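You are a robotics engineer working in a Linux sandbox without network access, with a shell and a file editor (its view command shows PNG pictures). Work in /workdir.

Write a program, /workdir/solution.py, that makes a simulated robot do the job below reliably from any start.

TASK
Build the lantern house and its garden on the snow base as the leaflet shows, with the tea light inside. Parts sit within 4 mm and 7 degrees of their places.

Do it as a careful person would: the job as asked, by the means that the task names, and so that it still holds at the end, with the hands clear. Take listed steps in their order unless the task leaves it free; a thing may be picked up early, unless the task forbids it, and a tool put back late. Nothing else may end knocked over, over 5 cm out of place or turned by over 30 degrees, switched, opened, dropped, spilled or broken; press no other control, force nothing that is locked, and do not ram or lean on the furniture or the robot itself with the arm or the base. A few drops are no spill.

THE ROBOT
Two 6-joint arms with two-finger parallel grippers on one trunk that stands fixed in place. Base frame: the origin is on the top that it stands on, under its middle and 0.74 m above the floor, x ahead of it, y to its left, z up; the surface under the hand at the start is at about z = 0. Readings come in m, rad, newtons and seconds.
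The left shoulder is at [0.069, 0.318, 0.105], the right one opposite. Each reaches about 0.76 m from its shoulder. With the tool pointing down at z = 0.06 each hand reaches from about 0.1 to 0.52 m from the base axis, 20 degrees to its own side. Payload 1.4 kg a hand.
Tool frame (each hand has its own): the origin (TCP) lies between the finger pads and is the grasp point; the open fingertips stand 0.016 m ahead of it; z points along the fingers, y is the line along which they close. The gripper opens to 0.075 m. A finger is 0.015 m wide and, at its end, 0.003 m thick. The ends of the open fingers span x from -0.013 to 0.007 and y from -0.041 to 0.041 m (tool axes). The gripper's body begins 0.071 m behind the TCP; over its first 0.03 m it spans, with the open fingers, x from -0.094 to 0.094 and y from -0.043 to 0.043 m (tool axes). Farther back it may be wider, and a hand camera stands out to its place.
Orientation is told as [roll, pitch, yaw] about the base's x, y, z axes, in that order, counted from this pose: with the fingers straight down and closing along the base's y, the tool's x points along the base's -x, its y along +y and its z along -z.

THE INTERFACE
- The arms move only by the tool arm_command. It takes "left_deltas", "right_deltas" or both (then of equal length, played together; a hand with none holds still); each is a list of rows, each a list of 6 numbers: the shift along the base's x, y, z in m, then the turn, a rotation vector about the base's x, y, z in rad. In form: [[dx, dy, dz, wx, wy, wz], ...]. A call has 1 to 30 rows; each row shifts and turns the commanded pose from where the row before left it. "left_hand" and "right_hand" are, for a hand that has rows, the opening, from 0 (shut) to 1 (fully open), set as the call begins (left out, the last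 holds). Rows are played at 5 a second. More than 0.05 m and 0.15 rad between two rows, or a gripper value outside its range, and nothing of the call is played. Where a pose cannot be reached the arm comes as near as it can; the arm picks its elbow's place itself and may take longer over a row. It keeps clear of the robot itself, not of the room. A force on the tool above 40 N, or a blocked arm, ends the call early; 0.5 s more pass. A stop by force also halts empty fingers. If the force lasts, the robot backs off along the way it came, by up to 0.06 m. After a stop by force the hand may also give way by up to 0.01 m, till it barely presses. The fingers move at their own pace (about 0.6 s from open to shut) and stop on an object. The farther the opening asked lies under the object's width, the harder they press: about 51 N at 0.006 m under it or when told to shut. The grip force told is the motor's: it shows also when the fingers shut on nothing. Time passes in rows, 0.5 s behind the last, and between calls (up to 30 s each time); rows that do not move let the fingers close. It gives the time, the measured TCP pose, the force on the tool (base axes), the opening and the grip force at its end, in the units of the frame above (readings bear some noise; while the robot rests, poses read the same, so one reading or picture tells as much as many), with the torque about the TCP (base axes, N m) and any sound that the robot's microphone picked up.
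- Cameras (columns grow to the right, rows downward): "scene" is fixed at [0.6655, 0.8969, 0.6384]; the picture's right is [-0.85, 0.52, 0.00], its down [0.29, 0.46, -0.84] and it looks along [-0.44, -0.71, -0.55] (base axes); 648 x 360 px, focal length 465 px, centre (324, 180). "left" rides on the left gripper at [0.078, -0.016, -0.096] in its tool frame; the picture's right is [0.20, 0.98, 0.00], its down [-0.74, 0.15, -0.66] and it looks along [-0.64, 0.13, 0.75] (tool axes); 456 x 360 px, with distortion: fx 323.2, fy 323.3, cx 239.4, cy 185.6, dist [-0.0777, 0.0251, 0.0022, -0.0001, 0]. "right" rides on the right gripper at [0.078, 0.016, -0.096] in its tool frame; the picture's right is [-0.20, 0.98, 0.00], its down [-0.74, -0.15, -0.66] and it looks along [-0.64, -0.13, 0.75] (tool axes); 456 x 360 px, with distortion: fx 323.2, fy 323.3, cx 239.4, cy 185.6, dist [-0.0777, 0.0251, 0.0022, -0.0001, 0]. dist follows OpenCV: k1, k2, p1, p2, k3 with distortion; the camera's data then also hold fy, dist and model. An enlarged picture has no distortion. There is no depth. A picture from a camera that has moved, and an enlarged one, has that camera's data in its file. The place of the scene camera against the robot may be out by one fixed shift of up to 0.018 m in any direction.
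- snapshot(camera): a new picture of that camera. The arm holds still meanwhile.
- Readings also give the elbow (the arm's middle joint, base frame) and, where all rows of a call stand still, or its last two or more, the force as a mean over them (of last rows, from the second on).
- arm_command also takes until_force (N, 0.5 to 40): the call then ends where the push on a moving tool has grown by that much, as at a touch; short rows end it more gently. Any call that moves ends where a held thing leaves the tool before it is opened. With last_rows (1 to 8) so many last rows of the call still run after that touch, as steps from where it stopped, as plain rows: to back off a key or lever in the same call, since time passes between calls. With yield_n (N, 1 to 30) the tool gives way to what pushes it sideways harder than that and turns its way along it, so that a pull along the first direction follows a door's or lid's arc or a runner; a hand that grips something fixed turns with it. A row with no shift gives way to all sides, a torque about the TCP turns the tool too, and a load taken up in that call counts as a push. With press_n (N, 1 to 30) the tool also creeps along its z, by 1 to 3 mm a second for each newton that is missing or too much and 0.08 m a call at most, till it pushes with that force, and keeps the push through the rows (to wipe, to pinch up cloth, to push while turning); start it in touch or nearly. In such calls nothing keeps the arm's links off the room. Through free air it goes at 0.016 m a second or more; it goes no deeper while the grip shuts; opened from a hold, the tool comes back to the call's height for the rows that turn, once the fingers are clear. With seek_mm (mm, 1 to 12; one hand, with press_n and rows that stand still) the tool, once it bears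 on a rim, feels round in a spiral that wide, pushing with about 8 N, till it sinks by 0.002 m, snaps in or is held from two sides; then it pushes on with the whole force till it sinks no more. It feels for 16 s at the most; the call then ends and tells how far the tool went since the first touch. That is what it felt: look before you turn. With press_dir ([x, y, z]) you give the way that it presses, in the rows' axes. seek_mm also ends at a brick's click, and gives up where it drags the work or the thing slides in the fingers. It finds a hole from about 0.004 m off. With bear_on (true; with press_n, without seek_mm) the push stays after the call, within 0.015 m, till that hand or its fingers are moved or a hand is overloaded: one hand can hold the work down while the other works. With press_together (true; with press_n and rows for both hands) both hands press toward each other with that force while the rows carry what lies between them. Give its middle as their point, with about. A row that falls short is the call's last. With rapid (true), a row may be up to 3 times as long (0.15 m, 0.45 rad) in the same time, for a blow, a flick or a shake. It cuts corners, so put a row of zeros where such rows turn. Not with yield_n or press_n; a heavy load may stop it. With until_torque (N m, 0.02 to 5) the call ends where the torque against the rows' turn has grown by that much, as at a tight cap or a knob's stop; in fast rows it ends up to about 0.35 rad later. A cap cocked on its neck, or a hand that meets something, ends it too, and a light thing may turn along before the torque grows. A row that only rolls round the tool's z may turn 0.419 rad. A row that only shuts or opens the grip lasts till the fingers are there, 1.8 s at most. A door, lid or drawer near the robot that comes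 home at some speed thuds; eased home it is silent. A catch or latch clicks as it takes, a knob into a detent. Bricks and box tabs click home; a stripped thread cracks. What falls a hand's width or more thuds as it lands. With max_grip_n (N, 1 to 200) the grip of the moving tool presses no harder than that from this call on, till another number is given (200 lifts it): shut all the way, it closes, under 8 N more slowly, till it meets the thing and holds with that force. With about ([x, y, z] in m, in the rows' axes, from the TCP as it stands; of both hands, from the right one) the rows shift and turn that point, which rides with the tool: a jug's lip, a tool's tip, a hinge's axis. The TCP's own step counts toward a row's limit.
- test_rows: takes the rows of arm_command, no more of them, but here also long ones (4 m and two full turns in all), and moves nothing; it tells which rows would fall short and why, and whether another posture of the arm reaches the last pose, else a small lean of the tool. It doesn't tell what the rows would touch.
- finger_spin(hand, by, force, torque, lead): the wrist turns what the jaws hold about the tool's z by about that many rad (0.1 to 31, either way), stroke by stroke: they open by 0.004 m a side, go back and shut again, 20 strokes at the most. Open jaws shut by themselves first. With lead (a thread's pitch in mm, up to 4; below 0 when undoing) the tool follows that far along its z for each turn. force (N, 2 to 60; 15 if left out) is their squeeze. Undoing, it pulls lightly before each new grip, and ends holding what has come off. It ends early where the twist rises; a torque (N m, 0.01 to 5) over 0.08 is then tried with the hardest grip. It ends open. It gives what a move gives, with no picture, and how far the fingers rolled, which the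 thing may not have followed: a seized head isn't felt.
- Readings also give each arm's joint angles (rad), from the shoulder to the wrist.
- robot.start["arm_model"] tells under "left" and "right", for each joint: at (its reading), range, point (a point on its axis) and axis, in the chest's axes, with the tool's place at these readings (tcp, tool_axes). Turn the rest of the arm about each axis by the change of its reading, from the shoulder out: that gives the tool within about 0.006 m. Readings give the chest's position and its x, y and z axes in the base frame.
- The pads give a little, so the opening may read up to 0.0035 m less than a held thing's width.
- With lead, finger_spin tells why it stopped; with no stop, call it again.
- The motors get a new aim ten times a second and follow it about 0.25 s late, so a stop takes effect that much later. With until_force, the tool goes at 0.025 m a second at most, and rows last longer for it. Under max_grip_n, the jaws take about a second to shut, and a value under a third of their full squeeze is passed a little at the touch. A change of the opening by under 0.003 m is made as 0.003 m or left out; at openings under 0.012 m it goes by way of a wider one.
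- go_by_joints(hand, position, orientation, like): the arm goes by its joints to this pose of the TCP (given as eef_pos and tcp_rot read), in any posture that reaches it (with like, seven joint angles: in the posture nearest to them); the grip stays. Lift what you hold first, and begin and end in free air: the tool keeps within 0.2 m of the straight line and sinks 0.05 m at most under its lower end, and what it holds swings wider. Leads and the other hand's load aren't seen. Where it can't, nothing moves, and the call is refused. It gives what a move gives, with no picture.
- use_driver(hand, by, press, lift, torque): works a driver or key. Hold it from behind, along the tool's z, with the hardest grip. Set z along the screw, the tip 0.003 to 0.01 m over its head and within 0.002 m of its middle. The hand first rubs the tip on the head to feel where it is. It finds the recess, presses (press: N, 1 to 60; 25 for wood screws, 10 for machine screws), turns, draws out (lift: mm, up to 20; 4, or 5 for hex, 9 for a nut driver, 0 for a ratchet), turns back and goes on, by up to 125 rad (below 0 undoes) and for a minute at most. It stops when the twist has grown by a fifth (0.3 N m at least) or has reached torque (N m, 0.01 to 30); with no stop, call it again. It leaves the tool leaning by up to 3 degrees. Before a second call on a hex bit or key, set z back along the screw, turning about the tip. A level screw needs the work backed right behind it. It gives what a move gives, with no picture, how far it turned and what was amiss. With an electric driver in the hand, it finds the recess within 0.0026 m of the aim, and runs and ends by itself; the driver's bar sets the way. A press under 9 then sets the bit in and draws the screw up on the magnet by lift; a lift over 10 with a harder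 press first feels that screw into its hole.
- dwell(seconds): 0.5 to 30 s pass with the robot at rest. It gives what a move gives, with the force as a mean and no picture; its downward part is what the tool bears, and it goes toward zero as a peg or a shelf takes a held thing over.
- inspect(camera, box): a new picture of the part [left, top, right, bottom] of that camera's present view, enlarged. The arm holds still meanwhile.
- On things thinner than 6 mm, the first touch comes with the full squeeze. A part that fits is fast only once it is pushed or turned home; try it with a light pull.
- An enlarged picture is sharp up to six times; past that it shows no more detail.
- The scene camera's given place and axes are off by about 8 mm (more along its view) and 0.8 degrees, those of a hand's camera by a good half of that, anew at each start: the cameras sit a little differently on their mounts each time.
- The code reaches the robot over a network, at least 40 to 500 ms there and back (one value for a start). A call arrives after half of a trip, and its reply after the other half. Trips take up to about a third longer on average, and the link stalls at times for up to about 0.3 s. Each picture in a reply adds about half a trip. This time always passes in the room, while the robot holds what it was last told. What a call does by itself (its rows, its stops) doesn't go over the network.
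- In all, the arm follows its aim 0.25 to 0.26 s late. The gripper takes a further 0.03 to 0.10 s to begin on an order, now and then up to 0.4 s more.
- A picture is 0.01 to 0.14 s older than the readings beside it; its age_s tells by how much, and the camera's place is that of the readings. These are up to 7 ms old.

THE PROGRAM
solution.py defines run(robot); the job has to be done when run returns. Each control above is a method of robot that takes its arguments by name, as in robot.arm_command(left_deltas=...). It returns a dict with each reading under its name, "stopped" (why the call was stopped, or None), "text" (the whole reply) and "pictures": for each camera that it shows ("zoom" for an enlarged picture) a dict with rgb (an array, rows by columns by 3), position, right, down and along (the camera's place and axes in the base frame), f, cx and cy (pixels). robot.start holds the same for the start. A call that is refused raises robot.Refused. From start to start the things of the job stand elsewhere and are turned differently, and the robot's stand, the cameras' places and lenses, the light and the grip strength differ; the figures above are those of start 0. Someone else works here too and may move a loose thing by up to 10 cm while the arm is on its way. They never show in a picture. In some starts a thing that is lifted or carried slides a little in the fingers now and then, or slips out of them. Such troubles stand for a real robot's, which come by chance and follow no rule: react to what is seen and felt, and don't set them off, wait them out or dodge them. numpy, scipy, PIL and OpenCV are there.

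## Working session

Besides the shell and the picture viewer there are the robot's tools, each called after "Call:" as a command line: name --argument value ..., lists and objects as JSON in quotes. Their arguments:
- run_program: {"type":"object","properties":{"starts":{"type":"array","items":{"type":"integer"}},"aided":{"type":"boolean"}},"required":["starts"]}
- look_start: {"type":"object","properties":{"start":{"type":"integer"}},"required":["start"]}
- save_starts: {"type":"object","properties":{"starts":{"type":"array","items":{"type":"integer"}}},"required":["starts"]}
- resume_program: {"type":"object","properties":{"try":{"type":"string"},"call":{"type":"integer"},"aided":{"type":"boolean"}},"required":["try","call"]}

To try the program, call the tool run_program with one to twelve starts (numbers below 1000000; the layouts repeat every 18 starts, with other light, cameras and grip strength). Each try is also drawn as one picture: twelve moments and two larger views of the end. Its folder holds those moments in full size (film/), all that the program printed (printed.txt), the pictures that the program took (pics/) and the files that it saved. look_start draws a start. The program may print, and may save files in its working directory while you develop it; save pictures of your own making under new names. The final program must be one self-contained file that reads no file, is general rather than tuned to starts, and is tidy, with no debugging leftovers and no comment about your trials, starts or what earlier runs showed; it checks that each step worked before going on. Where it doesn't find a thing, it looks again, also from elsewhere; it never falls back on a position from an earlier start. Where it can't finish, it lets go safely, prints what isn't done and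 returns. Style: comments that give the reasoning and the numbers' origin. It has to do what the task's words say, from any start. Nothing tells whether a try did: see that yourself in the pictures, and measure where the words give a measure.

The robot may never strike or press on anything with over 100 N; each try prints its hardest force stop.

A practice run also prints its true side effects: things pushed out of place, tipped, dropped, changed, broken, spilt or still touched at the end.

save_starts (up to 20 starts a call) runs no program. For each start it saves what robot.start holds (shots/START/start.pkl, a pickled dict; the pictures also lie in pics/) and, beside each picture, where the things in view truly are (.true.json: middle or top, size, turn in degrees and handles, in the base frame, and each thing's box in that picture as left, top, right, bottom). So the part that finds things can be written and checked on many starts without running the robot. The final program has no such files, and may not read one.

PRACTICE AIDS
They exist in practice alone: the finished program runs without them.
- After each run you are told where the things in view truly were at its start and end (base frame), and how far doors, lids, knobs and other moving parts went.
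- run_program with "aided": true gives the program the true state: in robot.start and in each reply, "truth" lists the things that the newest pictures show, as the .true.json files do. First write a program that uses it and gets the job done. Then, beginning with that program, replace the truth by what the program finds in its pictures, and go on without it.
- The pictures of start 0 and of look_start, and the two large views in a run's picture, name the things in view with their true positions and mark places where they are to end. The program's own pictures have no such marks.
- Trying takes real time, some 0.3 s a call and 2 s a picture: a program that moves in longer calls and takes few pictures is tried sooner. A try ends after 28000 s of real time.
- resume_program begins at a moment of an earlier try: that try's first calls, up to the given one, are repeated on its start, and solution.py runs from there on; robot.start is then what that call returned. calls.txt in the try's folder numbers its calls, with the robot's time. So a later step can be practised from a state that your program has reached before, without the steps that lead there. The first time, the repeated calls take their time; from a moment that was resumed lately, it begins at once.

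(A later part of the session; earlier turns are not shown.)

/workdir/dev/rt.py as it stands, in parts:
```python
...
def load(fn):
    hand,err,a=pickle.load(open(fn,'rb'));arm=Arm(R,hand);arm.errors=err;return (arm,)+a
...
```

```bash
cd /workdir; cat src/h_scene.py
```

```text
# ---------------------------------------------------------------- finding the things

# Joint angles after the first. Surveying, the camera looks down from 0.49 m and the hand stays within 0.21 m of the foot.
SURVEYING = [-0.70, 1.62, 1.44, 1.05, 1.85]
PARKED = [-0.25, 0.75, 0.35, 1.57, 0.0]
SWEEP_END, SWEEP_STEP = 40 * DEG, 35 * DEG
# Big and plain things come first, so that they are not mistaken for the small ones.
SEARCH_ORDER = ("base", "rack", "garden block", "roof", "red gable", "left wall", "right wall", "white gable", "tall tree",
                "small tree", "tea light", "snowman", "chimney", "star", "fence", "hat")

# Doubts: how far something usually is, and at worst, from where it is thought (mm along, then degrees about, x, y and z).
# They are the misses that the arms' fitted errors leave, and the play of the parts.
UNITS = np.repeat([MM, DEG], 3)
FLAT = [3, 3, 1.5, 0.3, 0.3, 0.7], [10, 10, 2, 0.4, 0.4, 4]                      # a board that lies on the table
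OTHER_ARM = [4, 4, 3, 0.5, 0.5, 0.7], [10, 10, 6, 1, 1, 2]                       # the same, seen by the other arm
STILL = [1.5, 1.5, 1, 0.2, 0.2, 0.5], FLAT[1]                                    # the same, seen again from the same place
LOOSE = [3, 3, 1.5, 0.7, 0.7, 3], [6, 6, 2, 4, 4, 10]                            # a part that is to be taken
JUST_SEEN = [1.5, 1.5, 1, 0.5, 0.5, 1], LOOSE[1]
SEATED = [1.5, 1.5, 1, 0.7, 0.7, 0.7], [3, 3, 4, 4, 4, 4]                        # a part against the base
SIDELONG = [3, 3, 3, 2, 2, 1], [6, 6, 6, 8, 8, 4]                                # a part that one camera has seen
OFFERED = [5, 5, 5, 1.5, 1.5, 1.5], [12, 12, 12, 4, 4, 4]                        # a part in the other hand
SLID = [4, 1, 4, 2, 7, 2], [9, 1, 9, 2, 25, 2]                                   # a part in the fingers, in the tool's axes
HELD = [1.5, 0.4, 1.5, 0.8, 0.8, 0.5], *SLID
DABBED = [1.5, 0.4, 1.5, 0.8, 3, 0.5], *SLID                                     # a round part swivels when it is pushed
SLIDING = [1, 0, 1, 0, 1, 0]                                                     # the ways in which it can move there


class Scene:
    """What is known of the table, and the looks that find it out."""

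    def __init__(self, robot):
        self.arms = [Arm(robot, hand) for hand in HANDS]
        self.things = kit()
        self.base, self.leaflet = self.things["base"], self.things["leaflet"]
        self.shots, self.sightings = [], []
        self.parking = {arm: np.r_[max(arm.q[0], 0), PARKED] for arm in self.arms}
        for arm in self.arms:
            self.sightings += Shot(arm, robot.start["pictures"][arm.hand]).sight_fingers()

    def other(self, arm):
        return self.arms[arm is self.arms[0]]

    def bodies(self, but=()):
        return [(t.body, t.pose, 0) for t in self.things.values() if t.placed and t not in but]

    def borne(self, thing):
        """What the thing bears, and where each is in its frame."""
        direct = {t: t.on_host for t in self.things.values() if t.host is thing}
        return {**direct, **{top: T @ on for t, T in direct.items() for top, on in self.borne(t).items()}}

    def whole(self, thing, parts):
        """The shape of the thing with these of the parts that it bears."""
        pieces = [piece for t, T in self.borne(thing).items() if t in parts for piece in t.body.pieces_at(T)]
        return Body(*thing.body.pieces, *pieces) if pieces else thing.body

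    def obstacles(self, arm, but=(), alone=False):
        """Everything that this arm must keep clear of; `alone`, once the other is parked.

        The room's wall is right behind the leaflet."""
        other = self.other(arm)
        fixed = [(MAST, np.eye(4), 0), (FOOT, foot_pose(other.hand), 0), *UNSEEN,
                 *other.as_obstacles(0.015, self.parking[other] if alone else None)]
        if self.leaflet.found:
            fixed.append((WALL, self.leaflet.pose @ spot(0, 290, 0), 0))
        return [(body, T, margin + arm.doubt) for body, T, margin in fixed + self.bodies([arm.load, *but])]

    def travel(self, arm, goal, but=(), rest=1):
        rows = route(arm, arm.q, goal, self.obstacles(arm, but), arm.gap, arm.cargo())
        if rows is None:
            raise Trouble(f"the {arm.hand} arm finds no free way")
        arm.play(rows, rest)

    def park(self, arm):
        if np.abs(arm.q - self.parking[arm]).max() > 0.15:
            self.travel(arm, self.parking[arm], rest=0)

    def look(self, arm, *window):
        shot = arm.look(*window)
        fixed = [(MAST, np.eye(4))] + [(FOOT, foot_pose(hand)) for hand in HANDS]
        lumps = [apply(T, lump) for body, T in fixed for lump in body.lumps]
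        shot.robot_lumps = lumps + arm.lumps() + self.other(arm).lumps()
        if self.base.found:
            top = apply(self.base.pose, self.base.body.top)
            shot.balance(top[~hidden(place_of(shot.pose), top, self.bodies([self.base]))])
        self.shots.append(shot)
        return shot

    def go_to_any(self, arm, postures):
        """Go to the first of these postures that the arm can get to, and tell whether there was one."""
        for q in postures[:3]:
            rows = route(arm, arm.q, q, self.obstacles(arm), arm.gap, arm.cargo())
            if rows is not None:
                arm.play(rows, rest=2)
                return True

    def look_from(self, arm, postures, *window):
        self.park(self.other(arm))
        return self.go_to_any(arm, postures) and self.look(arm, *window)

    def watch(self, arm, points, worth, tool, mount, screens):
        """Send an arm where it sees these points, each of its own worth, across the line of sight of the camera on this
        tool and best along that tool's closing line. Tells whether it got there."""
        q, shown, lines = viewpoints(arm, points, (0.25, 0.75), self.obstacles(arm) + self.other(arm).as_obstacles(0.035), screens)
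        own = unit(place_of(tool @ mount) - points.mean(0))
        prices = norm(lines) - shown @ worth - np.abs(unit(lines) @ tool[:3, 1]) + 2 * (unit(lines) @ own) ** 2
        if not len(q): print("  nowatch", arm.hand)
        else: k = prices.argmin();print("  watch", len(q), shown[k, :30].mean().round(2), shown[k, 30:].mean().round(2), norm(lines[k]).round(2), (unit(lines[k]) @ tool[:3, :3]).round(2), (unit(lines[k]) @ own).round(2))
        return self.go_to_any(arm, q[np.argsort(prices)])

    def first_sweep(self):
        """Nothing is known yet, so each arm draws in over its foot and only turns from there towards the middle."""
        for arm in self.arms:
            q = arm.q
            rise = inverse(arm.hand, stepped(arm.pose, np.r_[0.03 * EZ, turn(2, -SIDE[arm.hand] * q[0])[:3, :3] @ EY * -0.12]))[0]
            arm.play(paced(arm.hand, dense([q, rise, [q[0], -0.5, 1.6, 1.3, *q[4:]], [q[0], *SURVEYING]])))
        for arm in self.arms:
            start = arm.q[0]
            for swing in np.linspace(start, SWEEP_END, int(np.ceil((SWEEP_END - start) / SWEEP_STEP)) + 1):
                arm.play(paced(arm.hand, dense([arm.q, [swing, *SURVEYING]])), rest=2)
                self.look(arm)
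            arm.play(paced(arm.hand, dense([arm.q, [self.parking[arm][0], *SURVEYING], self.parking[arm]])), rest=0)

    def within_reach(self, poses):
        x, y, z = place_of(poses).T
        return (x > -0.15) & (np.hypot(x - arm_foot("left")[0], np.maximum(np.abs(y) - arm_foot("left")[1], 0)) < 0.68)

    def sight_base(self, shot):
        """Find the base in one picture, however the camera may point, and keep what that tells about the arm."""
        def possible(T):
            near = norm(place_of(T) - place_of(self.base.pose)) < 0.12 if self.base.found else self.within_reach(T)
            return near & (np.abs(T[:, 2, 3]) < 0.06) & (tilt_of(T) < 0.15)

        poses = refine([shot], self.base, guesses([shot], self.base.body, self.base.rests, 3000), possible, 0.07, 3)[0]
        starts = [T @ guise for T in poses for guise in self.base.guises] + [self.base.pose] * self.base.found
        fits = [Fit(self.base.body, T, [shot], [0.03] * 3 + [0.1] * 3, shot.pose, (16, 10, 7, 6, 4, 3, 2)) for T in starts]
        fit = max(fits, key=Fit.merit, default=None)
        if fit and fit.support > 0.75 and fit.count > 170:
            self.sightings.append(Sighting(shot.arm, shot, fit, inverse(shot.arm.hand, shot.reading)[0]))
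            self.base.pose = calibrate(self.arms, self.sightings, self.base.pose if self.base.found else fit.pose)
            for each in self.shots:
                each.locate()

    def sighted(self, arm):
        return [s.q for s in self.sightings if s.arm is arm and s.q is not None]

    def calibrate_arm(self, arm, wanted=4):
        """Look at the base from postures that differ as much as may be."""
        wanted += len(self.sighted(arm))
        for _ in range(8):
            points = apply(self.base.pose, self.base.body.top[::3])
            q, shown = views(arm, points, self.obstacles(arm), (0.22, 0.55))
            novelty = cdist(q, np.reshape(self.sighted(arm) + [arm.q], (-1, 6))).min(1)
            shot = self.look_from(arm, q[np.argsort(-np.minimum(shown.mean(1), 0.7) * 6 - np.minimum(novelty, 2))])
            if shot:
                self.sight_base(shot)
            if len(self.sighted(arm)) >= wanted:
                arm.doubt = 0
                return

    def search(self, thing, shots, possible):
        """The likeliest pose of a thing that rests on the table, with what it bears, and how well the pictures bear it out."""
        borne = self.borne(thing)
        for shot in shots:
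            shot.known = shot.table.copy()
            shot.explain(shot.robot_lumps, (BLACK, SLATE, WHITE))
            for t in self.things.values():
                if t.found and t is not thing and t not in borne:
                    shot.explain([apply(t.pose, lump) for lump in t.body.lumps], None if t.printed else t.body.paints)
        sought = Thing(thing.name, self.whole(thing, borne), guises=2) if borne else thing
        poses = refine(shots, sought, guesses(shots, sought.body, sought.rests, 3000), possible, keep=3)[0]
        if len(sought.guises) == 2 > len(sought.turns):
            poses = (poses[:2, None] @ sought.guises).reshape(-1, 4, 4)
        best = None, 0
        for T in poses:
            fit = Fit(sought.body, T, shots, [0.02, 0.02, 0.002, 0.01, 0.01, 0.2], reaches=(8, 6, 4, 3), obstacles=self.bodies([thing, *borne]))
            score = fit.support * agreement(shots, sought.body, fit.pose[None], 0.1 * sought.body.radius)[0]
            if score > best[1]:
                best = fit.pose, score
        return best

    def look_at(self, thing, T, arm=None, towards=None, side=np.zeros(3)):
        """A slanting picture of the thing if it has pose T, from near by or else enlarged.

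        If it may be, it is taken by the given arm, not far from its posture `towards`, and from the thing's given side."""
        near = np.array([0.17, 0.27]) + 1.3 * thing.body.radius
        for arms, distances in (([arm] if arm else self.arms, near), (self.arms, (near[0], 0.7))):
            options = []
            for each in arms:
                screens = self.bodies([thing, *self.borne(thing), each.load])
                q, shown, lines = viewpoints(each, apply(T, thing.body.dots), distances, self.obstacles(each, alone=True), screens)
                shown = shown.mean(1)
                way = norm((q - (towards if each is arm else each.q)) * JOINT_LEVER)
                prices = (way + 2 * np.abs(unit(lines)[:, 2] - 0.8) - 2 * shown - 2 * unit(lines) @ T[:3, :3] @ side
                          + norm(lines) + bool(each.load))
                options += [(price, each, posture) for price, posture in zip(prices[shown > 0.3], q[shown > 0.3])]
            for _, each, posture in sorted(options, key=lambda option: option[0])[:4]:
                shot = self.look_from(each, [posture], apply(T, thing.body.middle[None])[0], thing.body.radius + 0.08)
                if shot:
                    return shot

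    def find(self, thing):
        """Search the pictures, and make sure of the best guess from near by."""
        guess, score = self.search(thing, self.shots, self.within_reach)
        shot = score > 0.02 and self.look_at(thing, guess)
        if shot:
            s0 = score
            T, score = self.search(thing, [shot], lambda T: norm(place_of(T) - place_of(guess)) < thing.body.radius + 0.03)
            print("find", thing.name, round(s0, 2), round(score, 2), T is not None and (place_of(T) - place_of(guess)).round(3))
            if score > 0.12:
                thing.put(None, T)
        return thing.found

    def give_up(self, thing):
        thing.lose()
        raise Trouble(f"the {thing.name} is not where it was")

    def missing(self):
        return [thing for thing in map(self.things.get, SEARCH_ORDER) if thing.root is thing and not thing.found]

    def take_stock(self):
        """Find all that is missing, in the pictures at hand and in as many more as it takes."""
        for thing in self.missing():
            shot = thing.placed and self.look_at(thing, thing.pose)
            if shot and self.track(thing, shot, FLAT, least=0.6):
                thing.lost = False
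        for attempt in range(16):
            missing = self.missing()
            if not missing:
                return
            if not any([self.find(thing) for thing in missing]):
                points = self.table_points()
                if missing[0].placed:
                    points = points[norm((points - place_of(missing[0].pose))[:, :2]) < 0.15 + 0.05 * attempt]
                self.look_around(points)
        raise Trouble(f"the {missing[0].name} is nowhere to be seen")

    def find_leaflet(self, shots):
        """It faces the base. Pale walls and floors look much like it, so one search alone may go astray."""
        def possible(T):
            x, y, _ = place_of(inv(T) @ self.base.pose).T
            return self.within_reach(T) & (np.abs(x) < -y)

        self.leaflet.pose = max((self.search(self.leaflet, shots, possible) for _ in range(4)), key=lambda found: found[1])[0]

    def survey(self):
        self.first_sweep()
        for shot in self.shots:
            self.sight_base(shot)
        if not self.base.found:
            raise Trouble("the base is nowhere to be seen")
        self.find_leaflet([shot for shot in self.shots if self.sighted(shot.arm)])
        for arm in self.arms:
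            self.calibrate_arm(arm)
        self.find_leaflet(self.shots)
        if not self.leaflet.found:
            raise Trouble("the leaflet is nowhere to be seen")
        self.take_stock()

    def fit(self, thing, shot, doubts, frame=None, least=0.4, rider=None, hints=()):
        """Fit a thing near where it is thought to be, along with the plates in its slots and another rider, if given.

        Gives False if it is not there, and None if too little of it is in view to say. It is off by about the first of the
        doubts unless a later one clearly explains the picture better; they hold about its foot unless a frame is given."""
        frame = pose(p=place_of(thing.pose)) if frame is None else frame
        roofed = self.things["roof"].host is thing           # the roof may make the walls lean
        riders = [t for t in self.borne(thing) if t.name in SLOTS and not roofed or t is rider]
        body, screens = self.whole(thing, riders), self.bodies([thing, *riders]) + self.other(shot.arm).as_obstacles(0)
        zoom = np.clip(shot.lens.focal[0] / norm(place_of(shot.pose) - place_of(frame)) / 1600, 1, shot.lens.focal[0] / 300)
        best, enough = None, max(30, 500 * thing.body.radius)
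        for doubt, count, good, wider in zip(doubts * UNITS, (3, 9, 9), (0.7, 0.55, 0), (1, 1.7, 2.2)):
            starts = [thing.pose, *hints, *moved(thing.pose, doubt * RANDOM.normal(size=(count, 6)), frame)]
            fit = max((Fit(body, thing.pose, [shot], doubt, frame, (8, 6, 4, 3, 2), screens, T, wider * zoom) for T in starts), key=Fit.merit)
            if best is None or fit.merit() > 1.2 * best.merit():
                best, wide = fit, best is not None
            if best.support > good or best.expected < enough:  # in a sliver, a wide look takes a shadow's edge for the thing's
                break
        fit = best
        d = step_between(np.eye(4), inv(frame) @ fit.pose @ inv(thing.pose) @ frame)
        print("   track", shot.arm.hand[0], thing.name, "WIDE" * wide, round(fit.support, 2), fit.count, (d[:3] / MM).round(1), (d[3:] / DEG).round(1))
        shot.fits = getattr(shot, "fits", []) + [(t.name, inv(shot.pose) @ fit.pose @ T, fit.support) for t, T in {thing: np.eye(4), **self.borne(thing)}.items() if t is thing or t in riders]
        if best.expected < enough:
            return best if best.support > 0.7 else None
        return best.support > least and best

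    def track(self, thing, shot, *args, **options):
        """Move the thing to where the picture shows it."""
        fit = self.fit(thing, shot, *args, **options)
        if fit:
            thing.pose = fit.pose
        return fit

    def anchor(self, thing, shot, *args, **options):
        """Move the picture's camera till it shows the thing where that is thought to be."""
        fit = self.fit(thing, shot, *args, **options)
        if fit:
            shot.pose = thing.pose @ inv(fit.pose) @ shot.pose
        return fit

    def table_points(self):
        """Places on the table, within reach, where a loose thing could stand. The leaflet's stand begins at its foot."""
        x, y = combinations(np.arange(-0.1, 0.72, 0.03), np.arange(-0.69, 0.7, 0.03))
        points = np.stack([x, y, 0.02 + 0 * x], 1)
        taken = UNSEEN + [(WALL, self.leaflet.pose @ spot(0, y, 0), 0) for y in (290, 600)] + [(MAST, np.eye(4), 0)]
        taken += [(STAND, self.leaflet.pose, 0)] + [(FOOT, foot_pose(hand), 0) for hand in HANDS]
        return points[self.within_reach(pose(p=points)) & (clearance(points[:, None], np.zeros(1), taken) > 0.01)]

    def look_around(self, points):
        """Take the picture that shows most of those points that the pictures at hand show least.

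        A point that proved to be hidden is wanted less too, as it may be hidden from everywhere."""
        wanted = np.ones(len(points))
        for shot in self.shots:
            eye = place_of(shot.pose)
            covered = hidden(eye, points + 0.01 * EZ, self.bodies() + [(MAST, np.eye(4), 0)])
            wanted *= 1 - shot.shows(shot.pixels(points)) * np.clip(1.8 - 2.4 * norm(points - eye), 0, 0.9) * (1 - 0.4 * covered)
        options = []
        for arm in self.arms:
            q, shown = views(arm, points, self.obstacles(arm), (0.3, 0.45))
            gain = (shown @ wanted) * (1 if self.shots[-1].arm is arm else 0.8)
            if len(q) and not arm.doubt:
                options.append((gain.max(), arm, q[np.argsort(-gain)]))
        for _, arm, postures in sorted(options, key=lambda option: -option[0]):
            shot = self.look_from(arm, postures)
            if shot:
                return shot
```

```bash
cd /workdir; cat src/i_grasp.py; cat dev/common.py dev/e7.py dev/ed.py dev/sum.py dev/blob.py
```

```text
# ---------------------------------------------------------------- how to hold a part

LEANS = np.r_[-170:-60:10, -60:60:5, 60:181:10] * DEG     # about the closing line; below 0 the camera sinks
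SPARE = 0.012                                            # the fingers open this much wider than the part
BACK = 0.05                                              # the hand comes in, and leaves, along the fingers from this far
LIFT, HOVER = 0.013, 0.028                               # over its seat, a part is clear of it; and it is carried
RELAY = 6                                                # the price of taking a part anew on its way
MEETING_ROOM = [0.15, -0.25, 0.18], [0.55, 0.25, 0.4]    # the corners of the space in which a part changes hands


def shortfall(value, least, enough):
    """A price that is nil from `enough` on, 1 at `least` and endless below."""
    return np.where(value < least, np.inf, np.clip((enough - value) / (enough - least), 0, 1) ** 2)


def cheapest(prices, count):
    """The indices of so many of the lowest prices that are not endless."""
    return zip(*np.unravel_index(np.argsort(prices, None)[:min(count, np.isfinite(prices).sum())], prices.shape))


def eased(arm, tools, most):
    """These poses, leant outward by up to `most` where the wrist would otherwise be near its stop."""
    axis = np.cross(unit((place_of(tools) - arm_foot(arm.hand)) * LEVEL), EZ)
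    options = np.stack([stepped(tools, np.concatenate([0 * axis, share * most * axis], -1)) for share in (0, 0.3, 0.6, 1)])
    best = np.minimum(arm.reach(options)[1], 0.15).argmax(0)
    return np.take_along_axis(options, np.array(best)[None, ..., None, None], 0)[0]


def backed(arm, tools, share=1.0):
    return eased(arm, tools @ shift(z=-share * BACK), share * 0.25)


def raised(arm, tools, aside=np.zeros(3)):
    return eased(arm, pose(p=aside + HOVER * EZ) @ tools, 0.1)


class Holds:
    """The ways in which an arm can hold a thing: tool poses in the thing's frame, by grip and lean, and by turn."""

    def __init__(self, arm, thing, obstacles):
        self.arm, self.thing, self.obstacles, self.known = arm, thing, obstacles, {}
        frames, self.widths, tips, price = (np.repeat(x, len(LEANS), 0) for x in zip(*thing.grips))
        leans = np.tile(LEANS, len(thing.grips))
        self.tools = thing.guises @ (frames @ turn(1, leans) @ FINGERS_DOWN @ pose(p=tips[:, None] * EZ - FINGERTIP))[:, None]
        self.prices = np.zeros(self.tools.shape[:2])
        for k, width in enumerate(self.widths):
            balls = tool_balls(arm.hand, width + 2 * MM)
            free = clearance(apply(self.tools[k], balls[:, :3]), balls[:, 3], [(thing.body, np.eye(4), 0)])
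            foot = place_of(inv(self.tools[k, 0] @ arm.mount))
            self.prices[k] = price[k] + shortfall(free, 0.3 * MM, 0.6 * MM) + (np.arctan2(norm(foot[:2]), foot[2]) / 0.5) ** 2

    def taking(self):
        """The price of taking the thing with each hold. A poor hold matters less here than in leaving it."""
        T = self.thing.pose
        return station_prices(self.arm, self.thing, T, T @ self.tools, self.widths, 0.5 * self.prices, self.obstacles, np.zeros(3))

    def leaving(self, seat):
        """The price of leaving the thing on the seat with each hold, in the best of its turns."""
        if seat not in self.known:
            T = seat.pose
            prices = station_prices(self.arm, self.thing, T, T @ self.tools, self.widths, 1.5 * self.prices, self.obstacles, seat.aside)
            self.known[seat] = np.min([np.roll(prices, k, 1) + price for k, price in enumerate(turning_prices(self.thing, seat))], 0)
        return self.known[seat]

    def beside(self, prices, giver, hold, width):
        """Add to the lowest of these prices what it costs to come in beside the giver's gripper, shut or open, in this hold."""
        gripper = np.vstack([tool_balls(giver.hand, width + more) for more in (0, SPARE)])
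        gripper = [(Balls(gripper[:, :3], gripper[:, 3]), hold, 0)]
        totals = np.full_like(prices, np.inf)
        for k in cheapest(prices, 500):
            if prices[k] < totals.min() + 2:
                balls = tool_balls(self.arm.hand, self.widths[k[0]] + SPARE)
                free = clearance(apply(self.tools[k] @ shift(z=np.linspace(0, -BACK, 3)), balls[:, :3]), balls[:, 3], gripper)
                totals[k] = prices[k] + 8 * shortfall(free.min(), 3 * MM, 0.02)
        return totals

    def passing(self, prices, other, onward):
        """Add what it costs to pass the thing to the other arm and go on from there. That takes long to work out, so it is
        done for the cheapest hold with each grip and with the camera on either side."""
        totals, kinds = np.full_like(prices, np.inf), np.arange(len(prices))[:, None] // (len(LEANS) // 2)
        for kind in np.unique(kinds):
            for k in cheapest(np.where(kinds == kind, prices, np.inf), 1):
                totals[k] = prices[k] + other.beside(onward, self.arm, self.tools[k], self.widths[k[0]]).min()
        return totals


def station_prices(arm, thing, T, tools, widths, prices, obstacles, aside):
    """Add to these prices what it costs to take the thing from pose T with each tool pose, or to leave it there."""
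    reach = norm((place_of(tools) - arm_foot(arm.hand))[..., :2])
    prices = prices + (np.pi - tilt_of(tools)) ** 2 + (reach / 0.55) ** 4
    rooms, free = np.ones_like(prices), np.ones_like(prices)
    itself = [(thing.body, T, -4 * MM)]
    for way, more in ((lambda x: x, []), (lambda x: shift(z=LIFT) @ x, []), (lambda x: raised(arm, x, aside), []),
                      (lambda x: backed(arm, x, 0.5), itself), (lambda x: backed(arm, x), itself)):
        for width in np.unique(widths):
            k = np.nonzero(np.isfinite(prices) & (rooms > 0.04) & (free > 2 * MM) & (widths == width)[:, None])
            if len(k[0]):
                q, room = arm.reach(way(tools[k]))
                rooms[k] = np.minimum(rooms[k], room)
                have, low = gaps(arm, q, obstacles + more, width + SPARE)
                upright = tilt_of(tools[k]) > 174 * DEG      # such fingers may touch the table
                free[k] = np.min([free[k], have.min(1), low + 4 * MM * upright], 0)
    return prices + 3 * shortfall(rooms, 0.04, 0.3) + 4 * shortfall(free, 2 * MM, 0.01)


def turning_prices(thing, seat):
    """What it costs to leave a thing on the seat in each of its guises: one that looks the wrong way is taken once more."""
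    angle = np.abs(yaw_of(thing.guises))
    return np.where(angle > 1e-3, 8 + 3 * angle, 0) * (thing.has_face and seat is thing.home)


def meeting(giver, taker, hold):
    """Joint angles at which one arm can hold out its load and the other take it with this hold, or None.

    Few poses suit both wrists, so the best of many are shaken about and sifted again."""
    grips = {giver: inv(giver.arm.load.on_host), taker: hold}
    T = pose(Rotation.random(20000, RANDOM).as_matrix(), RANDOM.uniform(*MEETING_ROOM, (20000, 3)))
    for size in (0.3, 0.2, 0.1, 0):
        room = np.min([each.arm.reach(T @ grip @ shift(z=-back))[1] for each, grip in grips.items() for back in (0, BACK)], 0)
        order = np.argsort((np.pi - tilt_of(T @ hold)) ** 2 + 5 * T[:, 2, 3] - 15 * np.minimum(room, 0.3))[:500]
        T = np.repeat(T[order], 10, 0) if size else T[order[room[order] > 0.1]]
        T = stepped(T, RANDOM.normal(size=(len(T), 6)) * size * np.repeat([0.2, 1], 3))
        T[:, :3, 3] = np.clip(place_of(T), *MEETING_ROOM)
    postures = [each.arm.reach(T @ grip)[0] for each, grip in grips.items()]
    free = np.min([gaps(each.arm, q, each.obstacles, FULL_GAP, each.arm.cargo())[0].min(1) for each, q in zip(grips, postures)], 0)
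    for giving, taking in zip(*(q[free > TRAVEL_GAP] for q in postures)):
        (a, a_radii), (b, b_radii) = giver.arm.balls(giving, FULL_GAP), taker.arm.balls(taking, FULL_GAP)
        apart = cdist(a, b) - a_radii[:, None] - b_radii
        if min(apart[:LINK_COUNT].min(), apart[:, :LINK_COUNT].min()) > 0.03:
            print("  meet", len(T), (free > TRAVEL_GAP).sum(), place_of(forward(giver.arm.hand, giving)).round(2), joint_room(np.array([giving, taking])).round(2))
            return giving
    print("  meet", len(T), (free > TRAVEL_GAP).sum())


import pickle, time, traceback
np.set_printoptions(precision=4,suppress=True,linewidth=170,legacy='1.25')
NAMES={'snow base':'base','battery tea light':'tea light','red door gable':'red gable','white back gable':'white gable','picket fence':'fence','grey roof':'roof','orange chimney':'chimney','tall fir tree':'tall tree','small fir tree':'small tree','wooden snowman':'snowman','star post':'star','black top hat':'hat','garden block':'garden block','wall block':'rack','lantern house leaflet':'leaflet','side wall':'wall'}
def pack(s): return (s.rgb.astype(np.uint8),s.lens.focal,s.lens.centre,s.lens.distortion,s.pose,s.blind.astype(np.uint8),s.arm.hand,s.q,s.gap,s.reading,getattr(s,'fits',[]))
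class Spy:
    def __init__(s,robot): s.r=robot;s.start=robot.start;s.Refused=robot.Refused;s.truth={};s.n=0;s.log=[];s.seen={};s.done={};s.current=None;s.damaged=None;s.note(robot.start)
    def note(s,r):
        for x in r.get('truth',[]):
            k=NAMES.get(x['name'],x['name'])
            s.truth[k]=[y for y in r['truth'] if y['name']==x['name']]
        sc=s.__dict__.get('sc')
        if sc is None: return
        for x in r.get('truth',[]):
            k=NAMES.get(x['name'],x['name']);c=np.array(x['centre']);held=[a.load.name for a in sc.arms if a.load]
            if k=='wall':
                if not s.done.get('right wall'): continue
                k=min(('left wall','right wall'),key=lambda n:norm(place_of(sc.things[n].home.pose)-c))
            if k in held or k not in sc.things or (k==s.current and k not in s.seen): s.seen.pop(k,None);continue
            if k in s.seen and (norm(c-s.seen[k][0])>0.0025 or abs(x['tilt']-s.seen[k][1])>3):
                print('  WATCH',s.n+1,k,s.seen[k],'->',c,x['tilt'],x['yaw'])
                if s.done.get(k) and norm(c-s.done[k])>0.008: s.damaged=k
                s.seen[k]=(c,x['tilt'])
            s.seen.setdefault(k,(c,x['tilt']))
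    def compare(s,se):
        try:
            th,sc=se.thing,se.job;b=s.truth['base'][0];B=standing(*b['centre'][:2],0,b['yaw']*DEG);G=B@inv(sc.base.pose)
            g=apply(G@th.pose,(th.body.middle*[0,0,1])[None])[0];S=(G@se.seat.pose)[:3,:3]
            x=min(s.truth['wall' if 'wall' in th.name else th.name],key=lambda x:norm(x['centre']-g))
            print('   = foot',(se.foot()/MM).round(1),'true-est',((x['centre']-g)@S/MM).round(),'tilt',x['tilt'],round(tilt_of(th.pose)/DEG,1))
        except KeyError: pass
    def brief(s): return [l for l in s.last['text'].splitlines() if not l.startswith(('left','right','time','chest'))]
    def judge(s,sc,thing):
        try:
            b=s.truth['base'][0];B=standing(*b['centre'][:2],0,b['yaw']*DEG);G=B@inv(sc.base.pose)@thing.home.pose
            g=apply(G,(thing.body.middle*[0,0,1])[None])[0]
            x=min(s.truth['wall' if 'wall' in thing.name else thing.name],key=lambda x:norm(x['centre']-g))
            s.done[thing.name]=list(x['centre']);s.seen[thing.name]=(np.array(x['centre']),x['tilt'])
            print('  TRUE',((x['centre']-g)@B[:3,:3]/MM).round(),'foot',x['foot_top_z'][0],'tilt',x['tilt'],'yaw',round(wrap(x['yaw']*DEG-yaw_of(G))/DEG),'base',b['centre'][:2],b['yaw'])
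        except KeyError: pass
    def __getattr__(s,k):
        def f(**kw):
            r=getattr(s.r,k)(**kw);s.note(r);s.last=r;s.n+=1
            s.log.append((k,kw,{a:b for a,b in r.items() if a!='pictures'}))
            if k=='arm_command' and 'seek_mm' not in kw and (r['stopped'] or 'reach' in r['text']):print('  !',s.n,r['stopped'],[l[:200] for l in r['text'].splitlines() if 'reach' in l])
            if s.damaged and not globals().get('GO_ON'): raise RuntimeError('damaged '+s.damaged)
            if s.n-s.__dict__.get('since',s.n)>150: raise RuntimeError('too long')
            return r
        return f
import base64,zlib
def state_of(sc):
    name=lambda h:None if h is None else getattr(h,'name',None) or h.hand
    arms=[{k:(v.__dict__ if k=='lens' else name(v) if k=='load' else v) for k,v in a.__dict__.items() if k!='robot'} for a in sc.arms]
    things={k:(name(t.host),t.on_host) for k,t in sc.things.items()};targets={k:([t.home]+t.spares).index(t.target) for k,t in sc.things.items() if t.target in [t.home]+t.spares[:4] and t.target and t.target.host}
    return copy.deepcopy(dict(undone=[t.name for t in sc.undone],arms=arms,things=things,targets=targets,parking=[sc.parking[a] for a in sc.arms],n=sc.robot.n,truth=sc.robot.truth,extra={k:v for k,v in sc.__dict__.items() if k in('notes',)}))
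def restore(cls,robot,d):
    sc=cls.__new__(cls);sc.robot=robot;sc.things=kit();sc.base,sc.leaflet=sc.things['base'],sc.things['leaflet'];sc.shots,sc.sightings,sc.arms=[],[],[]
    for x in d['arms']:
        a=Arm.__new__(Arm);a.__dict__.update(x);a.robot=robot;a.lens=Lens.__new__(Lens);a.lens.__dict__.update(x['lens']);a.load=x['load'] and sc.things[x['load']];a.load_width=x.get('load_width',0.005);a.refused=x.get('refused',[]);sc.arms.append(a)
    by={**sc.things,**{a.hand:a for a in sc.arms},None:None}
    for k,(h,T) in d['things'].items(): sc.things[k].host,sc.things[k].on_host=by[h],T
    for k,t in sc.things.items(): t.target=([t.home]+t.spares)[d.get('targets',{}).get(k,0)]
    sc.parking=dict(zip(sc.arms,d['parking']));robot.n=d['n'];robot.truth=d['truth'];sc.__dict__.update(d['extra'])
    sc.parts=[t for t in sc.things.values() if t.grips];sc.undone=[sc.things[k] for k in d['undone']] if 'undone' in d else [t for t in sc.parts if not t.at_home]
    return sc
MARKS={}
def mark(sc,label):
    key=label
    while key in MARKS: key+='+'
    MARKS[key]=state_of(sc);sc.robot.current=label if label in sc.things else sc.robot.current;print('# mark',label,sc.robot.n,round(time.process_time()))
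    if label in sc.things or label=='end': sc.robot.since=sc.robot.n
def unblob(b): return pickle.loads(zlib.decompress(base64.b64decode(b)))
ALL=[]
_look=Scene.look
def _keep(sc,*a):
    ALL.append(_look(sc,*a))
    for k,x in enumerate(ALL):
        if type(x) is not tuple and x not in sc.shots: ALL[k]=pack(x)
    return ALL[-1]
Scene.look=_keep
def harness(robot,body):
    robot=Spy(robot);t=time.process_time()
    if 'BLOB' in globals(): sc=restore(Job,robot,unblob(BLOB))
    else: sc=Job(robot);sc.robot=robot
    n0=robot.n;robot.sc=sc
    try: body(sc)
    except Trouble as e: print('TROUBLE',e)
    except Exception: print(traceback.format_exc()[-700:])
    print('cpu',round(time.process_time()-t),'calls',robot.n,'pics',len(ALL))
    pickle.dump(([s if type(s) is tuple else pack(s) for s in ALL],[('none',{},{})]*n0+robot.log,{k:t.pose for k,t in sc.things.items() if t.found},[(a.errors,a.nominal_mount) for a in sc.arms]),open('out.pkl','wb'))
    pickle.dump(MARKS,open('marks.pkl','wb'))
def body(sc):
    if 'BLOB' in globals():
        for t in sc.parts:
            if t not in sc.undone: print(t.name,end='');sc.robot.judge(sc,t)
    sc.build();sc.retire();print('BUILT')
def run(robot): harness(robot,body)
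def sub(fn,a,b):
    fn='/workdir/src/'+fn.removesuffix('.py')+'.py';s=open(fn).read();assert s.count(a)==1,(fn,a,s.count(a));open(fn,'w').write(s.replace(a,b))
def between(fn,a,b,new):
    fn='/workdir/src/'+fn.removesuffix('.py')+'.py';s=open(fn).read();assert s.count(a)==1,(fn,a,s.count(a));i=s.index(a);j=s.index(b,i+1) if b else len(s);open(fn,'w').write(s[:i]+new+s[j:])
# one line for each part of a run
import sys,re
for d in sys.argv[1:]:
    txt=open(f'/workdir/runs/{d}/printed.txt').read();print('==',d)
    secs=re.split(r'# mark (?!over)',txt)
    print('  survey:',' '.join(l[:60] for l in secs[0].split('\n') if l and not l.startswith(('find','   track'))),'finds',secs[0].count('find '))
    for sec in secs[1:]:
        L=sec.split('\n');plans=[l.split() for l in L if l.startswith('  plan')];true=[l[7:].split(' base')[0] for l in L if 'TRUE' in l]
        odd=[l.strip()[:90] for l in L[1:] if l and not l.startswith(('  ','# ','find')) or 'WATCH' in l or l.startswith('  !') or 'nowatch' in l or 'back' in l]
        print(' %-22s'%L[0],plans and ' '.join(plans[-1][1:]),'| grips',sec.count('  grip'),'dabs',sec.count(' dab '),'wide',sec.count('WIDE'),'|',*true[-1:])
        for o in odd[:8]: print('        ',o)
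# blob.py run label -> /tmp/blob.py ; prints the call number
import sys,pickle,zlib,base64
d=pickle.load(open(f'/workdir/runs/{sys.argv[1]}/marks.pkl','rb'))[sys.argv[2]]
open('/tmp/blob.py','w').write('BLOB=%r\n'%base64.b64encode(zlib.compress(pickle.dumps(d))).decode());print('call',d['n'])
```

```bash
cd /workdir; grep -n "mark tall tree" -A60 runs/037_start54/printed.txt | cut -c1-170 | head -90; ls runs/037_start54 runs/037_start54/film; ls runs/037_start54/pics | tail -30; cat dev/lg.py dev/sh2.py
```

```text
351:# mark tall tree 323 254
352-  plan left 3.6 0 15 
353-   track l tall tree  0.93 172 [ 1.9  3.1 -0.6] [-0.1 -0.3  0.1]
354-  plan left 5.5 0 15 
355-   track l tall tree  0.75 118 [-0.6  1.4 -0.2] [ 0.3  0.1 -0. ]
356-  grip [ 0.1  0.6  0.5 -0.3 -0.4 -0.1] gap 42.4 44.0
357-  ! 335 stopped in row 6 (left hand): the held thing left the tool; the commanded pose is now the measured one []
358-the left arm stopped: stopped in row 6 (left hand): the held thing left the tool; the commanded pose is now the measured one; trying again
359-   track l tall tree WIDE 0.02 4 [16.5 -6.3  0.2] [0. 0. 0.]
360-find tall tree 0.07 0.09 [ 0.046  0.049 -0.   ]
361-find tall tree 0.05 0.01 [ 0.09  -0.007  0.001]
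362-find tall tree 0.02 0.07 [0.05 0.05 0.  ]
363-find tall tree 0.04 0.08 [ 0.034 -0.06   0.026]
364-find tall tree 0.09 0.08 [0.059 0.014 0.026]
365-  WATCH 362 roof (array([0.271, 0.305, 0.113]), 0) -> [0.273 0.307 0.113] 0 -49.0
366-find tall tree 0.04 0.1 [ 0.023 -0.075  0.001]
367-find tall tree 0.04 0.09 [ 0.056 -0.037 -0.001]
368-find tall tree 0.03 0.0 [-0.009  0.015  0.026]
369-find tall tree 0.03 0.0 [-0.026 -0.009  0.024]
370-find tall tree 0.02 0.08 [0.061 0.061 0.001]
371-the tall tree is nowhere to be seen; trying again
372-   track r tall tree  0.0 0 [ 0.  -1.7 -0.3] [ 0. -0. -0.]
373-find tall tree 0.03 0.08 [ 0.039 -0.016  0.025]
374-find tall tree 0.04 0.09 [ 0.043 -0.062  0.027]
375-find tall tree 0.04 0.13 [ 0.066 -0.048  0.001]
376-  plan left 12.3 1 -5 
377-   track l tall tree WIDE 0.04 7 [11.2  1.7  0.3] [ 1.9 -2.3 -0.5]
378-the tall tree is not where it was; trying again
379-   track l tall tree WIDE 0.19 35 [22.6 -8.8  0.7] [ 0.  0. -0.]
380-find tall tree 0.1 0.08 [0.054 0.024 0.001]
381-find tall tree 0.05 0.0 [0.005 0.064 0.003]
382-find tall tree 0.02 0.0 [0.009 0.005 0.   ]
383-find tall tree 0.02 0.07 [0.037 0.066 0.001]
384-the tall tree is nowhere to be seen; trying again
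385-  WATCH 463 white gable (array([0.24 , 0.279, 0.07 ]), 0) -> [0.193 0.218 0.015] 102 147.0
386-  WATCH 463 roof (array([0.273, 0.307, 0.113]), 0) -> [0.212 0.211 0.054] 14 -48.0
387-  WATCH 463 chimney (array([0.271, 0.306, 0.162]), 0) -> [0.204 0.201 0.101] 14 -124.0
388-  WATCH 463 leaflet (array([ 0.556, -0.004,  0.133]), 0) -> [0.566 0.013 0.133] 0 -136.0
389-olution.py", line 1475, in go_to_any
390-    arm.play(rows, rest=2)
391-    ~~~~~~~~^^^^^^^^^^^^^^
392-  File "solution.py", line 1133, in play
393-    self.send(forward(self.hand, self.readings_of(np.array([*path] + [path[-1]] * rest))))
394-    ~~~~~~~~~^^^^^^^^^^^^^^^^^^^^^^^^^^^^^^^^^^^^^^^^^^^^^^^^^^^^^^^^^^^^^^^^^^^^^^^^^^^^^
395-  File "solution.py", line 1121, in send
396-    reply = self.robot.arm_command(**{self.hand + "_deltas": rows[first:first + 30]}, **options)
397-  File "solution.py", line 2400, in f
398-    if s.damaged and not globals().get('GO_ON'): raise RuntimeError('damaged '+s.damaged)
399-                                                 ^^^^^^^^^^^^^^^^^^^^^^^^^^^^^^^^^^^^^^^^
400-RuntimeError: damaged chimney
401-
402-cpu 422 calls 463 pics 171
runs/037_start54:
calls.txt
film
film.png
marks.pkl
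out.pkl
pics
printed.txt
solution.py

runs/037_start54/film:
00_0s.png
01_30s.png
02_83s.png
03_111s.png
04_223s.png
05_288s.png
06_407s.png
07_513s.png
08_742s.png
09_927s.png
10_1235s.png
11_1336s.png
478_right.json
478_right.png
480_right.json
480_right.png
482_right.json
482_right.png
485_right.json
485_right.png
487_right.json
487_right.png
489_right.json
489_right.png
491_right.json
491_right.png
493_right.json
493_right.png
495_right.json
495_right.png
497_right.json
497_right.png
499_right.json
499_right.png
504_left.json
504_left.png
506_left.json
506_left.png
509_left.json
509_left.png
512_left.json
512_left.png
from lib import *
d=sys.argv[1];a,b=int(sys.argv[2]),int(sys.argv[3])
shots,log,P,E=pickle.load(open(f'/workdir/runs/{d}/out.pkl','rb'))
for i,(k,kw,r) in enumerate(log[a-1:b],a):
    if k!='arm_command': print(i,k);continue
    h=[x for x in HANDS if x+'_deltas' in kw][0];D=np.array(kw[h+'_deltas'])
    print(i,h[0],len(D),(D[:,:3].sum(0)/MM).round(1),{x:y for x,y in kw.items() if 'deltas' not in x},'->',(np.array(r[h+'_eef_pos'])/MM).round(1),r[h+'_wrist_force'],round(r[h+'_finger_gap']/MM,1))
from lib import *
# sh2.py run call... : shots at 2x with fits, with occlusion
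d=sys.argv[1];shots,log,P,E=pickle.load(open(f'/workdir/runs/{d}/out.pkl','rb'));K=kit();ims=[];Z=1.5 if len(sys.argv)<7 else 1
calls=[i for i,x in enumerate(log,1) if x[0] in('snapshot','inspect')]
for c in sys.argv[2:]:
    x=shots[calls.index(int(c))];p=repic(x);im=cv2.resize(gam(p.rgb,0.75),None,fx=Z,fy=Z,interpolation=cv2.INTER_CUBIC)
    last={n:p.pose@T for n,T,s in x[10]}
    for n,T in last.items(): overlay(p,K[n].body,T,[(K[m].body,U,0) for m,U in last.items() if m!=n],s=Z,im=im,col=(255,0,255) if n!='base' else (0,0,255))
    cv2.putText(im,c,(4,16),0,0.5,(255,255,0),1);ims.append(im)
grid(ims,2 if Z>1 else 3)
```

```bash
cd /workdir; grep -h "WIDE" runs/037_start*/printed.txt | awk '{print}' | cut -c4-110 | sort -k3,4 | head -150 | wc -l;  grep -h "WIDE" runs/037_start*/printed.txt | grep -E "track . (base|rack|garden)" | cut -c10-100
```

```text
106
r base WIDE 0.77 423 [-5.4 -1.8 -1.8] [-0.1  0.2  0.4]
r base WIDE 0.55 48 [ 4.  -2.1 -0. ] [ 0.2 -0.  -1.9]
r base WIDE 0.55 55 [ 1.  -0.5 -1.3] [-0.9  0.1 -3.5]
r base WIDE 0.44 44 [-7.6 -6.5 -1. ] [ 0.3 -0.2 -4. ]
l base WIDE 0.87 126 [-4.2 11.  -1.7] [-0.2  0.2  9.5]
r base WIDE 0.56 52 [-21.    8.3   3.6] [-0.1 -0.9  3.6]
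r base WIDE 0.47 61 [-1.1  2.7  2.8] [-0.3  0.3 -1.2]
r base WIDE 0.69 75 [-4.   0.5 -2.6] [-0.1 -0.4  5.9]
l base WIDE 0.77 306 [-8.3 -1.   2.1] [-0.2 -0.2 -2.6]
r base WIDE 0.54 64 [-12.3   1.4  -3. ] [-0.2 -0.1  1.1]
r base WIDE 0.54 54 [ 0.3 -0.3  0.1] [-0.  0. -0.]
l base WIDE 0.88 76 [  0.9 -18.6   6.9] [-0.   0.5  0.3]
l base WIDE 0.22 22 [-2.8 -1.7  0.4] [ 0.2  0.  -0. ]
r base WIDE 0.59 261 [ 1.3  0.9 -1.8] [-0.9  1.  -0.1]
l base WIDE 0.36 33 [-3.4 -2.4  0.2] [ 0.1 -0.5  1. ]
r base WIDE 0.73 117 [6.4 2.1 4.9] [-0.1 -0.4 -0.4]
l base WIDE 0.31 34 [-4.5  1.   0.3] [ 0.2 -0.2 -0.5]
l base WIDE 0.44 57 [ 0.8  3.6 -1.3] [0.4 0.  4.2]
l base WIDE 0.25 35 [-13.3  -2.6   2.8] [ 0.3 -0.4  1.5]
r base WIDE 0.66 235 [ -6.6 -10.4  -0. ] [-0.1 -0.  -8.7]
l base WIDE 0.26 31 [-25.6  -3.5   2.8] [ 0.2 -0.5  2.1]
l base WIDE 0.22 35 [2.1 5.8 2.8] [-0.  -0.2 -5.1]
l base WIDE 0.36 48 [-7.  -2.3 -4.6] [ 0.3 -0.1 -3.6]
l base WIDE 0.31 65 [11.2 12.2 -4.3] [0.3 0.2 6.5]
l base WIDE 0.45 56 [ 0.2 -3.3 -5.7] [ 0.2 -0.2 -8.1]
l base WIDE 0.55 62 [12.1 -8.1  2.2] [ 0.1 -0.  -7.4]
l base WIDE 0.27 59 [-22.4 -23.5   2.3] [-0.3  0.1  3.1]
l base WIDE 0.87 742 [-25.4  -3.   -0.2] [-0.   0.1  2.5]
```

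```bash
cd /workdir/dev; python lg.py 037_start54 328 345 | cut -c1-150; ls ../runs/037_start54/pics | grep png | awk -F_ '$1>330 && $1<370' | tr '\n' ' '; python - <<'E'
import pickle
shots,log,P,E=pickle.load(open('/workdir/runs/037_start54/out.pkl','rb'))
for i,(k,kw,r) in enumerate(log,1):
    if 330<i<380:
        for x in r.get('truth',[]):
            if 'tall' in x['name']: print(i,x['centre'],x['tilt'],x['yaw'])
print(log[334][2]['text'][:1500])
E
```

```text
328 l 13 [ 81.8  17.3 -85.5] {} -> [ 261.7 -133.6   86.4] [0.5, -0.6, 0.5] 55.6
329 snapshot
330 l 8 [ -9.3  -7.7 -46. ] {} -> [ 254.8 -140.7   43.6] [0.6, -0.8, 1.0] 55.6
331 l 8 [-0.4 -0.4 -2.4] {} -> [ 252.8 -142.4   37.3] [-0.8, 0.7, 0.4] 55.6
332 l 9 [-1.   1.9 -2. ] {} -> [ 252.  -141.5   34.5] [0.4, -0.6, 0.3] 55.6
333 l 8 [-0.3  1.4  0. ] {} -> [ 250.9 -139.3   34.1] [-0.1, -0.7, 0.9] 55.6
334 l 6 [0. 0. 0.] {'left_hand': 0.0, 'max_grip_n': 40} -> [ 250.8 -139.1   34.1] [0.1, 0.4, -0.5] 42.4
335 l 6 [ 0.  0. 28.] {} -> [ 251.6 -138.7   57.3] [0.1, -0.2, 0.6] 33.1
336 l 22 [ 68.3  75.5 110.2] {} -> [320.7 -62.5 168.2] [-0.5, 0.3, -1.3] 33.1
337 snapshot
338 l 11 [-3.3 32.8 11.4] {} -> [317.  -31.2 175. ] [0.8, -1.0, -0.3] 33.1
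339 snapshot
340 l 23 [-253.3  164.8   13.5] {} -> [ 63.1 134.5 193.2] [0.2, -0.5, 0.1] 33.1
341 snapshot
342 l 9 [ 86.3 -63.2 -41.4] {} -> [150.   73.  150.7] [-0.2, -0.1, -0.3] 33.1
343 snapshot
344 l 16 [  -6.9 -190.6  125.6] {} -> [ 143.4 -117.2  274.8] [1.4, -2.2, 0.9] 33.1
345 snapshot
331_zoom.png 336_left.png 339_left.png 347_left.png 348_zoom.png 354_left.png 355_zoom.png 359_left.png 360_zoom.png 364_left.png 365_zoom.png 368_left.png 331 [0.245, -0.149, 0.055] 0 54.0
332 [0.245, -0.149, 0.055] 0 54.0
333 [0.245, -0.149, 0.055] 0 54.0
334 [0.245, -0.148, 0.055] 1 55.0
335 [0.243, -0.149, 0.056] 2 56.0
336 [0.311, -0.066, 0.168] 45 17.0
337 [0.311, -0.066, 0.168] 45 17.0
338 [0.309, -0.038, 0.177] 39 61.0
339 [0.309, -0.038, 0.177] 39 61.0
340 [0.046, 0.128, 0.192] 55 -37.0
341 [0.046, 0.128, 0.192] 55 -37.0
342 [0.139, 0.066, 0.15] 40 -22.0
343 [0.139, 0.066, 0.15] 40 -22.0
344 [0.131, -0.128, 0.277] 26 41.0
345 [0.131, -0.128, 0.277] 26 41.0
346 [0.003, 0.097, 0.217] 45 -7.0
347 [0.003, 0.097, 0.217] 45 -7.0
348 [0.247, -0.275, 0.33] 75 30.0
349 [0.247, -0.275, 0.33] 75 30.0
350 [0.035, 0.011, 0.257] 36 22.0
351 [0.035, 0.011, 0.257] 36 22.0
352 [0.154, -0.094, 0.184] 38 57.0
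353 [0.154, -0.094, 0.184] 38 57.0
354 [0.337, 0.264, 0.161] 29 -100.0
355 [0.337, 0.264, 0.161] 29 -100.0
356 [0.311, 0.233, 0.175] 30 -39.0
357 [0.311, 0.233, 0.175] 30 -39.0
358 [-0.059, -0.127, 0.227] 42 19.0
359 [-0.059, -0.127, 0.227] 42 19.0
360 [-0.01, -0.123, 0.211] 52 -2.0
361 [-0.01, -0.123, 0.211] 52 -2.0
362 [0.211, 0.374, 0.177] 31 -81.0
363 [0.211, 0.374, 0.177] 31 -81.0
364 [-0.054, -0.158, 0.154] 39 -16.0
365 [-0.054, -0.158, 0.154] 39 -16.0
366 [0.204, -0.177, 0.17] 57 -76.0
367 [0.204, -0.177, 0.17] 57 -76.0
368 [-0.064, -0.147, 0.145] 33 -1.0
369 [-0.064, -0.147, 0.145] 33 -1.0
370 [0.285, 0.299, 0.725] 144 162.0
371 [0.285, 0.299, 0.725] 144 162.0
372 [0.285, 0.299, 0.725] 144 162.0
373 [0.285, 0.299, 0.726] 144 162.0
374 [0.285, 0.299, 0.726] 144 162.0
375 [0.285, 0.3, 0.726] 144 162.0
376 [0.285, 0.3, 0.726] 144 162.0
377 [0.285, 0.3, 0.726] 144 162.0
378 [0.285, 0.3, 0.726] 144 162.0
379 [0.285, 0.3, 0.726] 144 162.0
time: 885.0
left_eef_pos: [0.2516, -0.1387, 0.0573]
left_tcp_rot: [0.051, 0.248, 0.793]
left_wrist_force: [0.1, -0.2, 0.6]
left_moment: [-0.04, 0.03, 0.01]
left_finger_gap: 0.0331
left_finger_force: 39.3
left_joint angles: [0.984, 0.805, 0.0, 1.03, 1.306, 1.318, 1.77]
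left_elbow: [0.1759, 0.1251, 0.2881]
right_eef_pos: [0.2898, -0.2495, 0.7203]
right_tcp_rot: [3.079, -0.89, -2.854]
right_wrist_force: [0.5, -1.0, 1.0]
right_moment: [0.0, -0.02, 0.0]
right_finger_gap: 0.075
right_finger_force: 0.1
right_joint angles: [0.208, -0.257, 0.0, 0.766, 0.38, 1.571, 0.051]
right_elbow: [0.014, -0.3101, 0.3599]
left joints allow a turn about the tool's z of: [0.873, -0.175]
chest position: [-0.0001, -0.0001, 0.1051]
chest axes: [[1.0, 0.0, 0.0], [0.0, 1.0, 0.0], [0.0, 0.0, 1.0]]
stopped in row 6 (left hand): the held thing left the tool; the commanded pose is now the measured one
```

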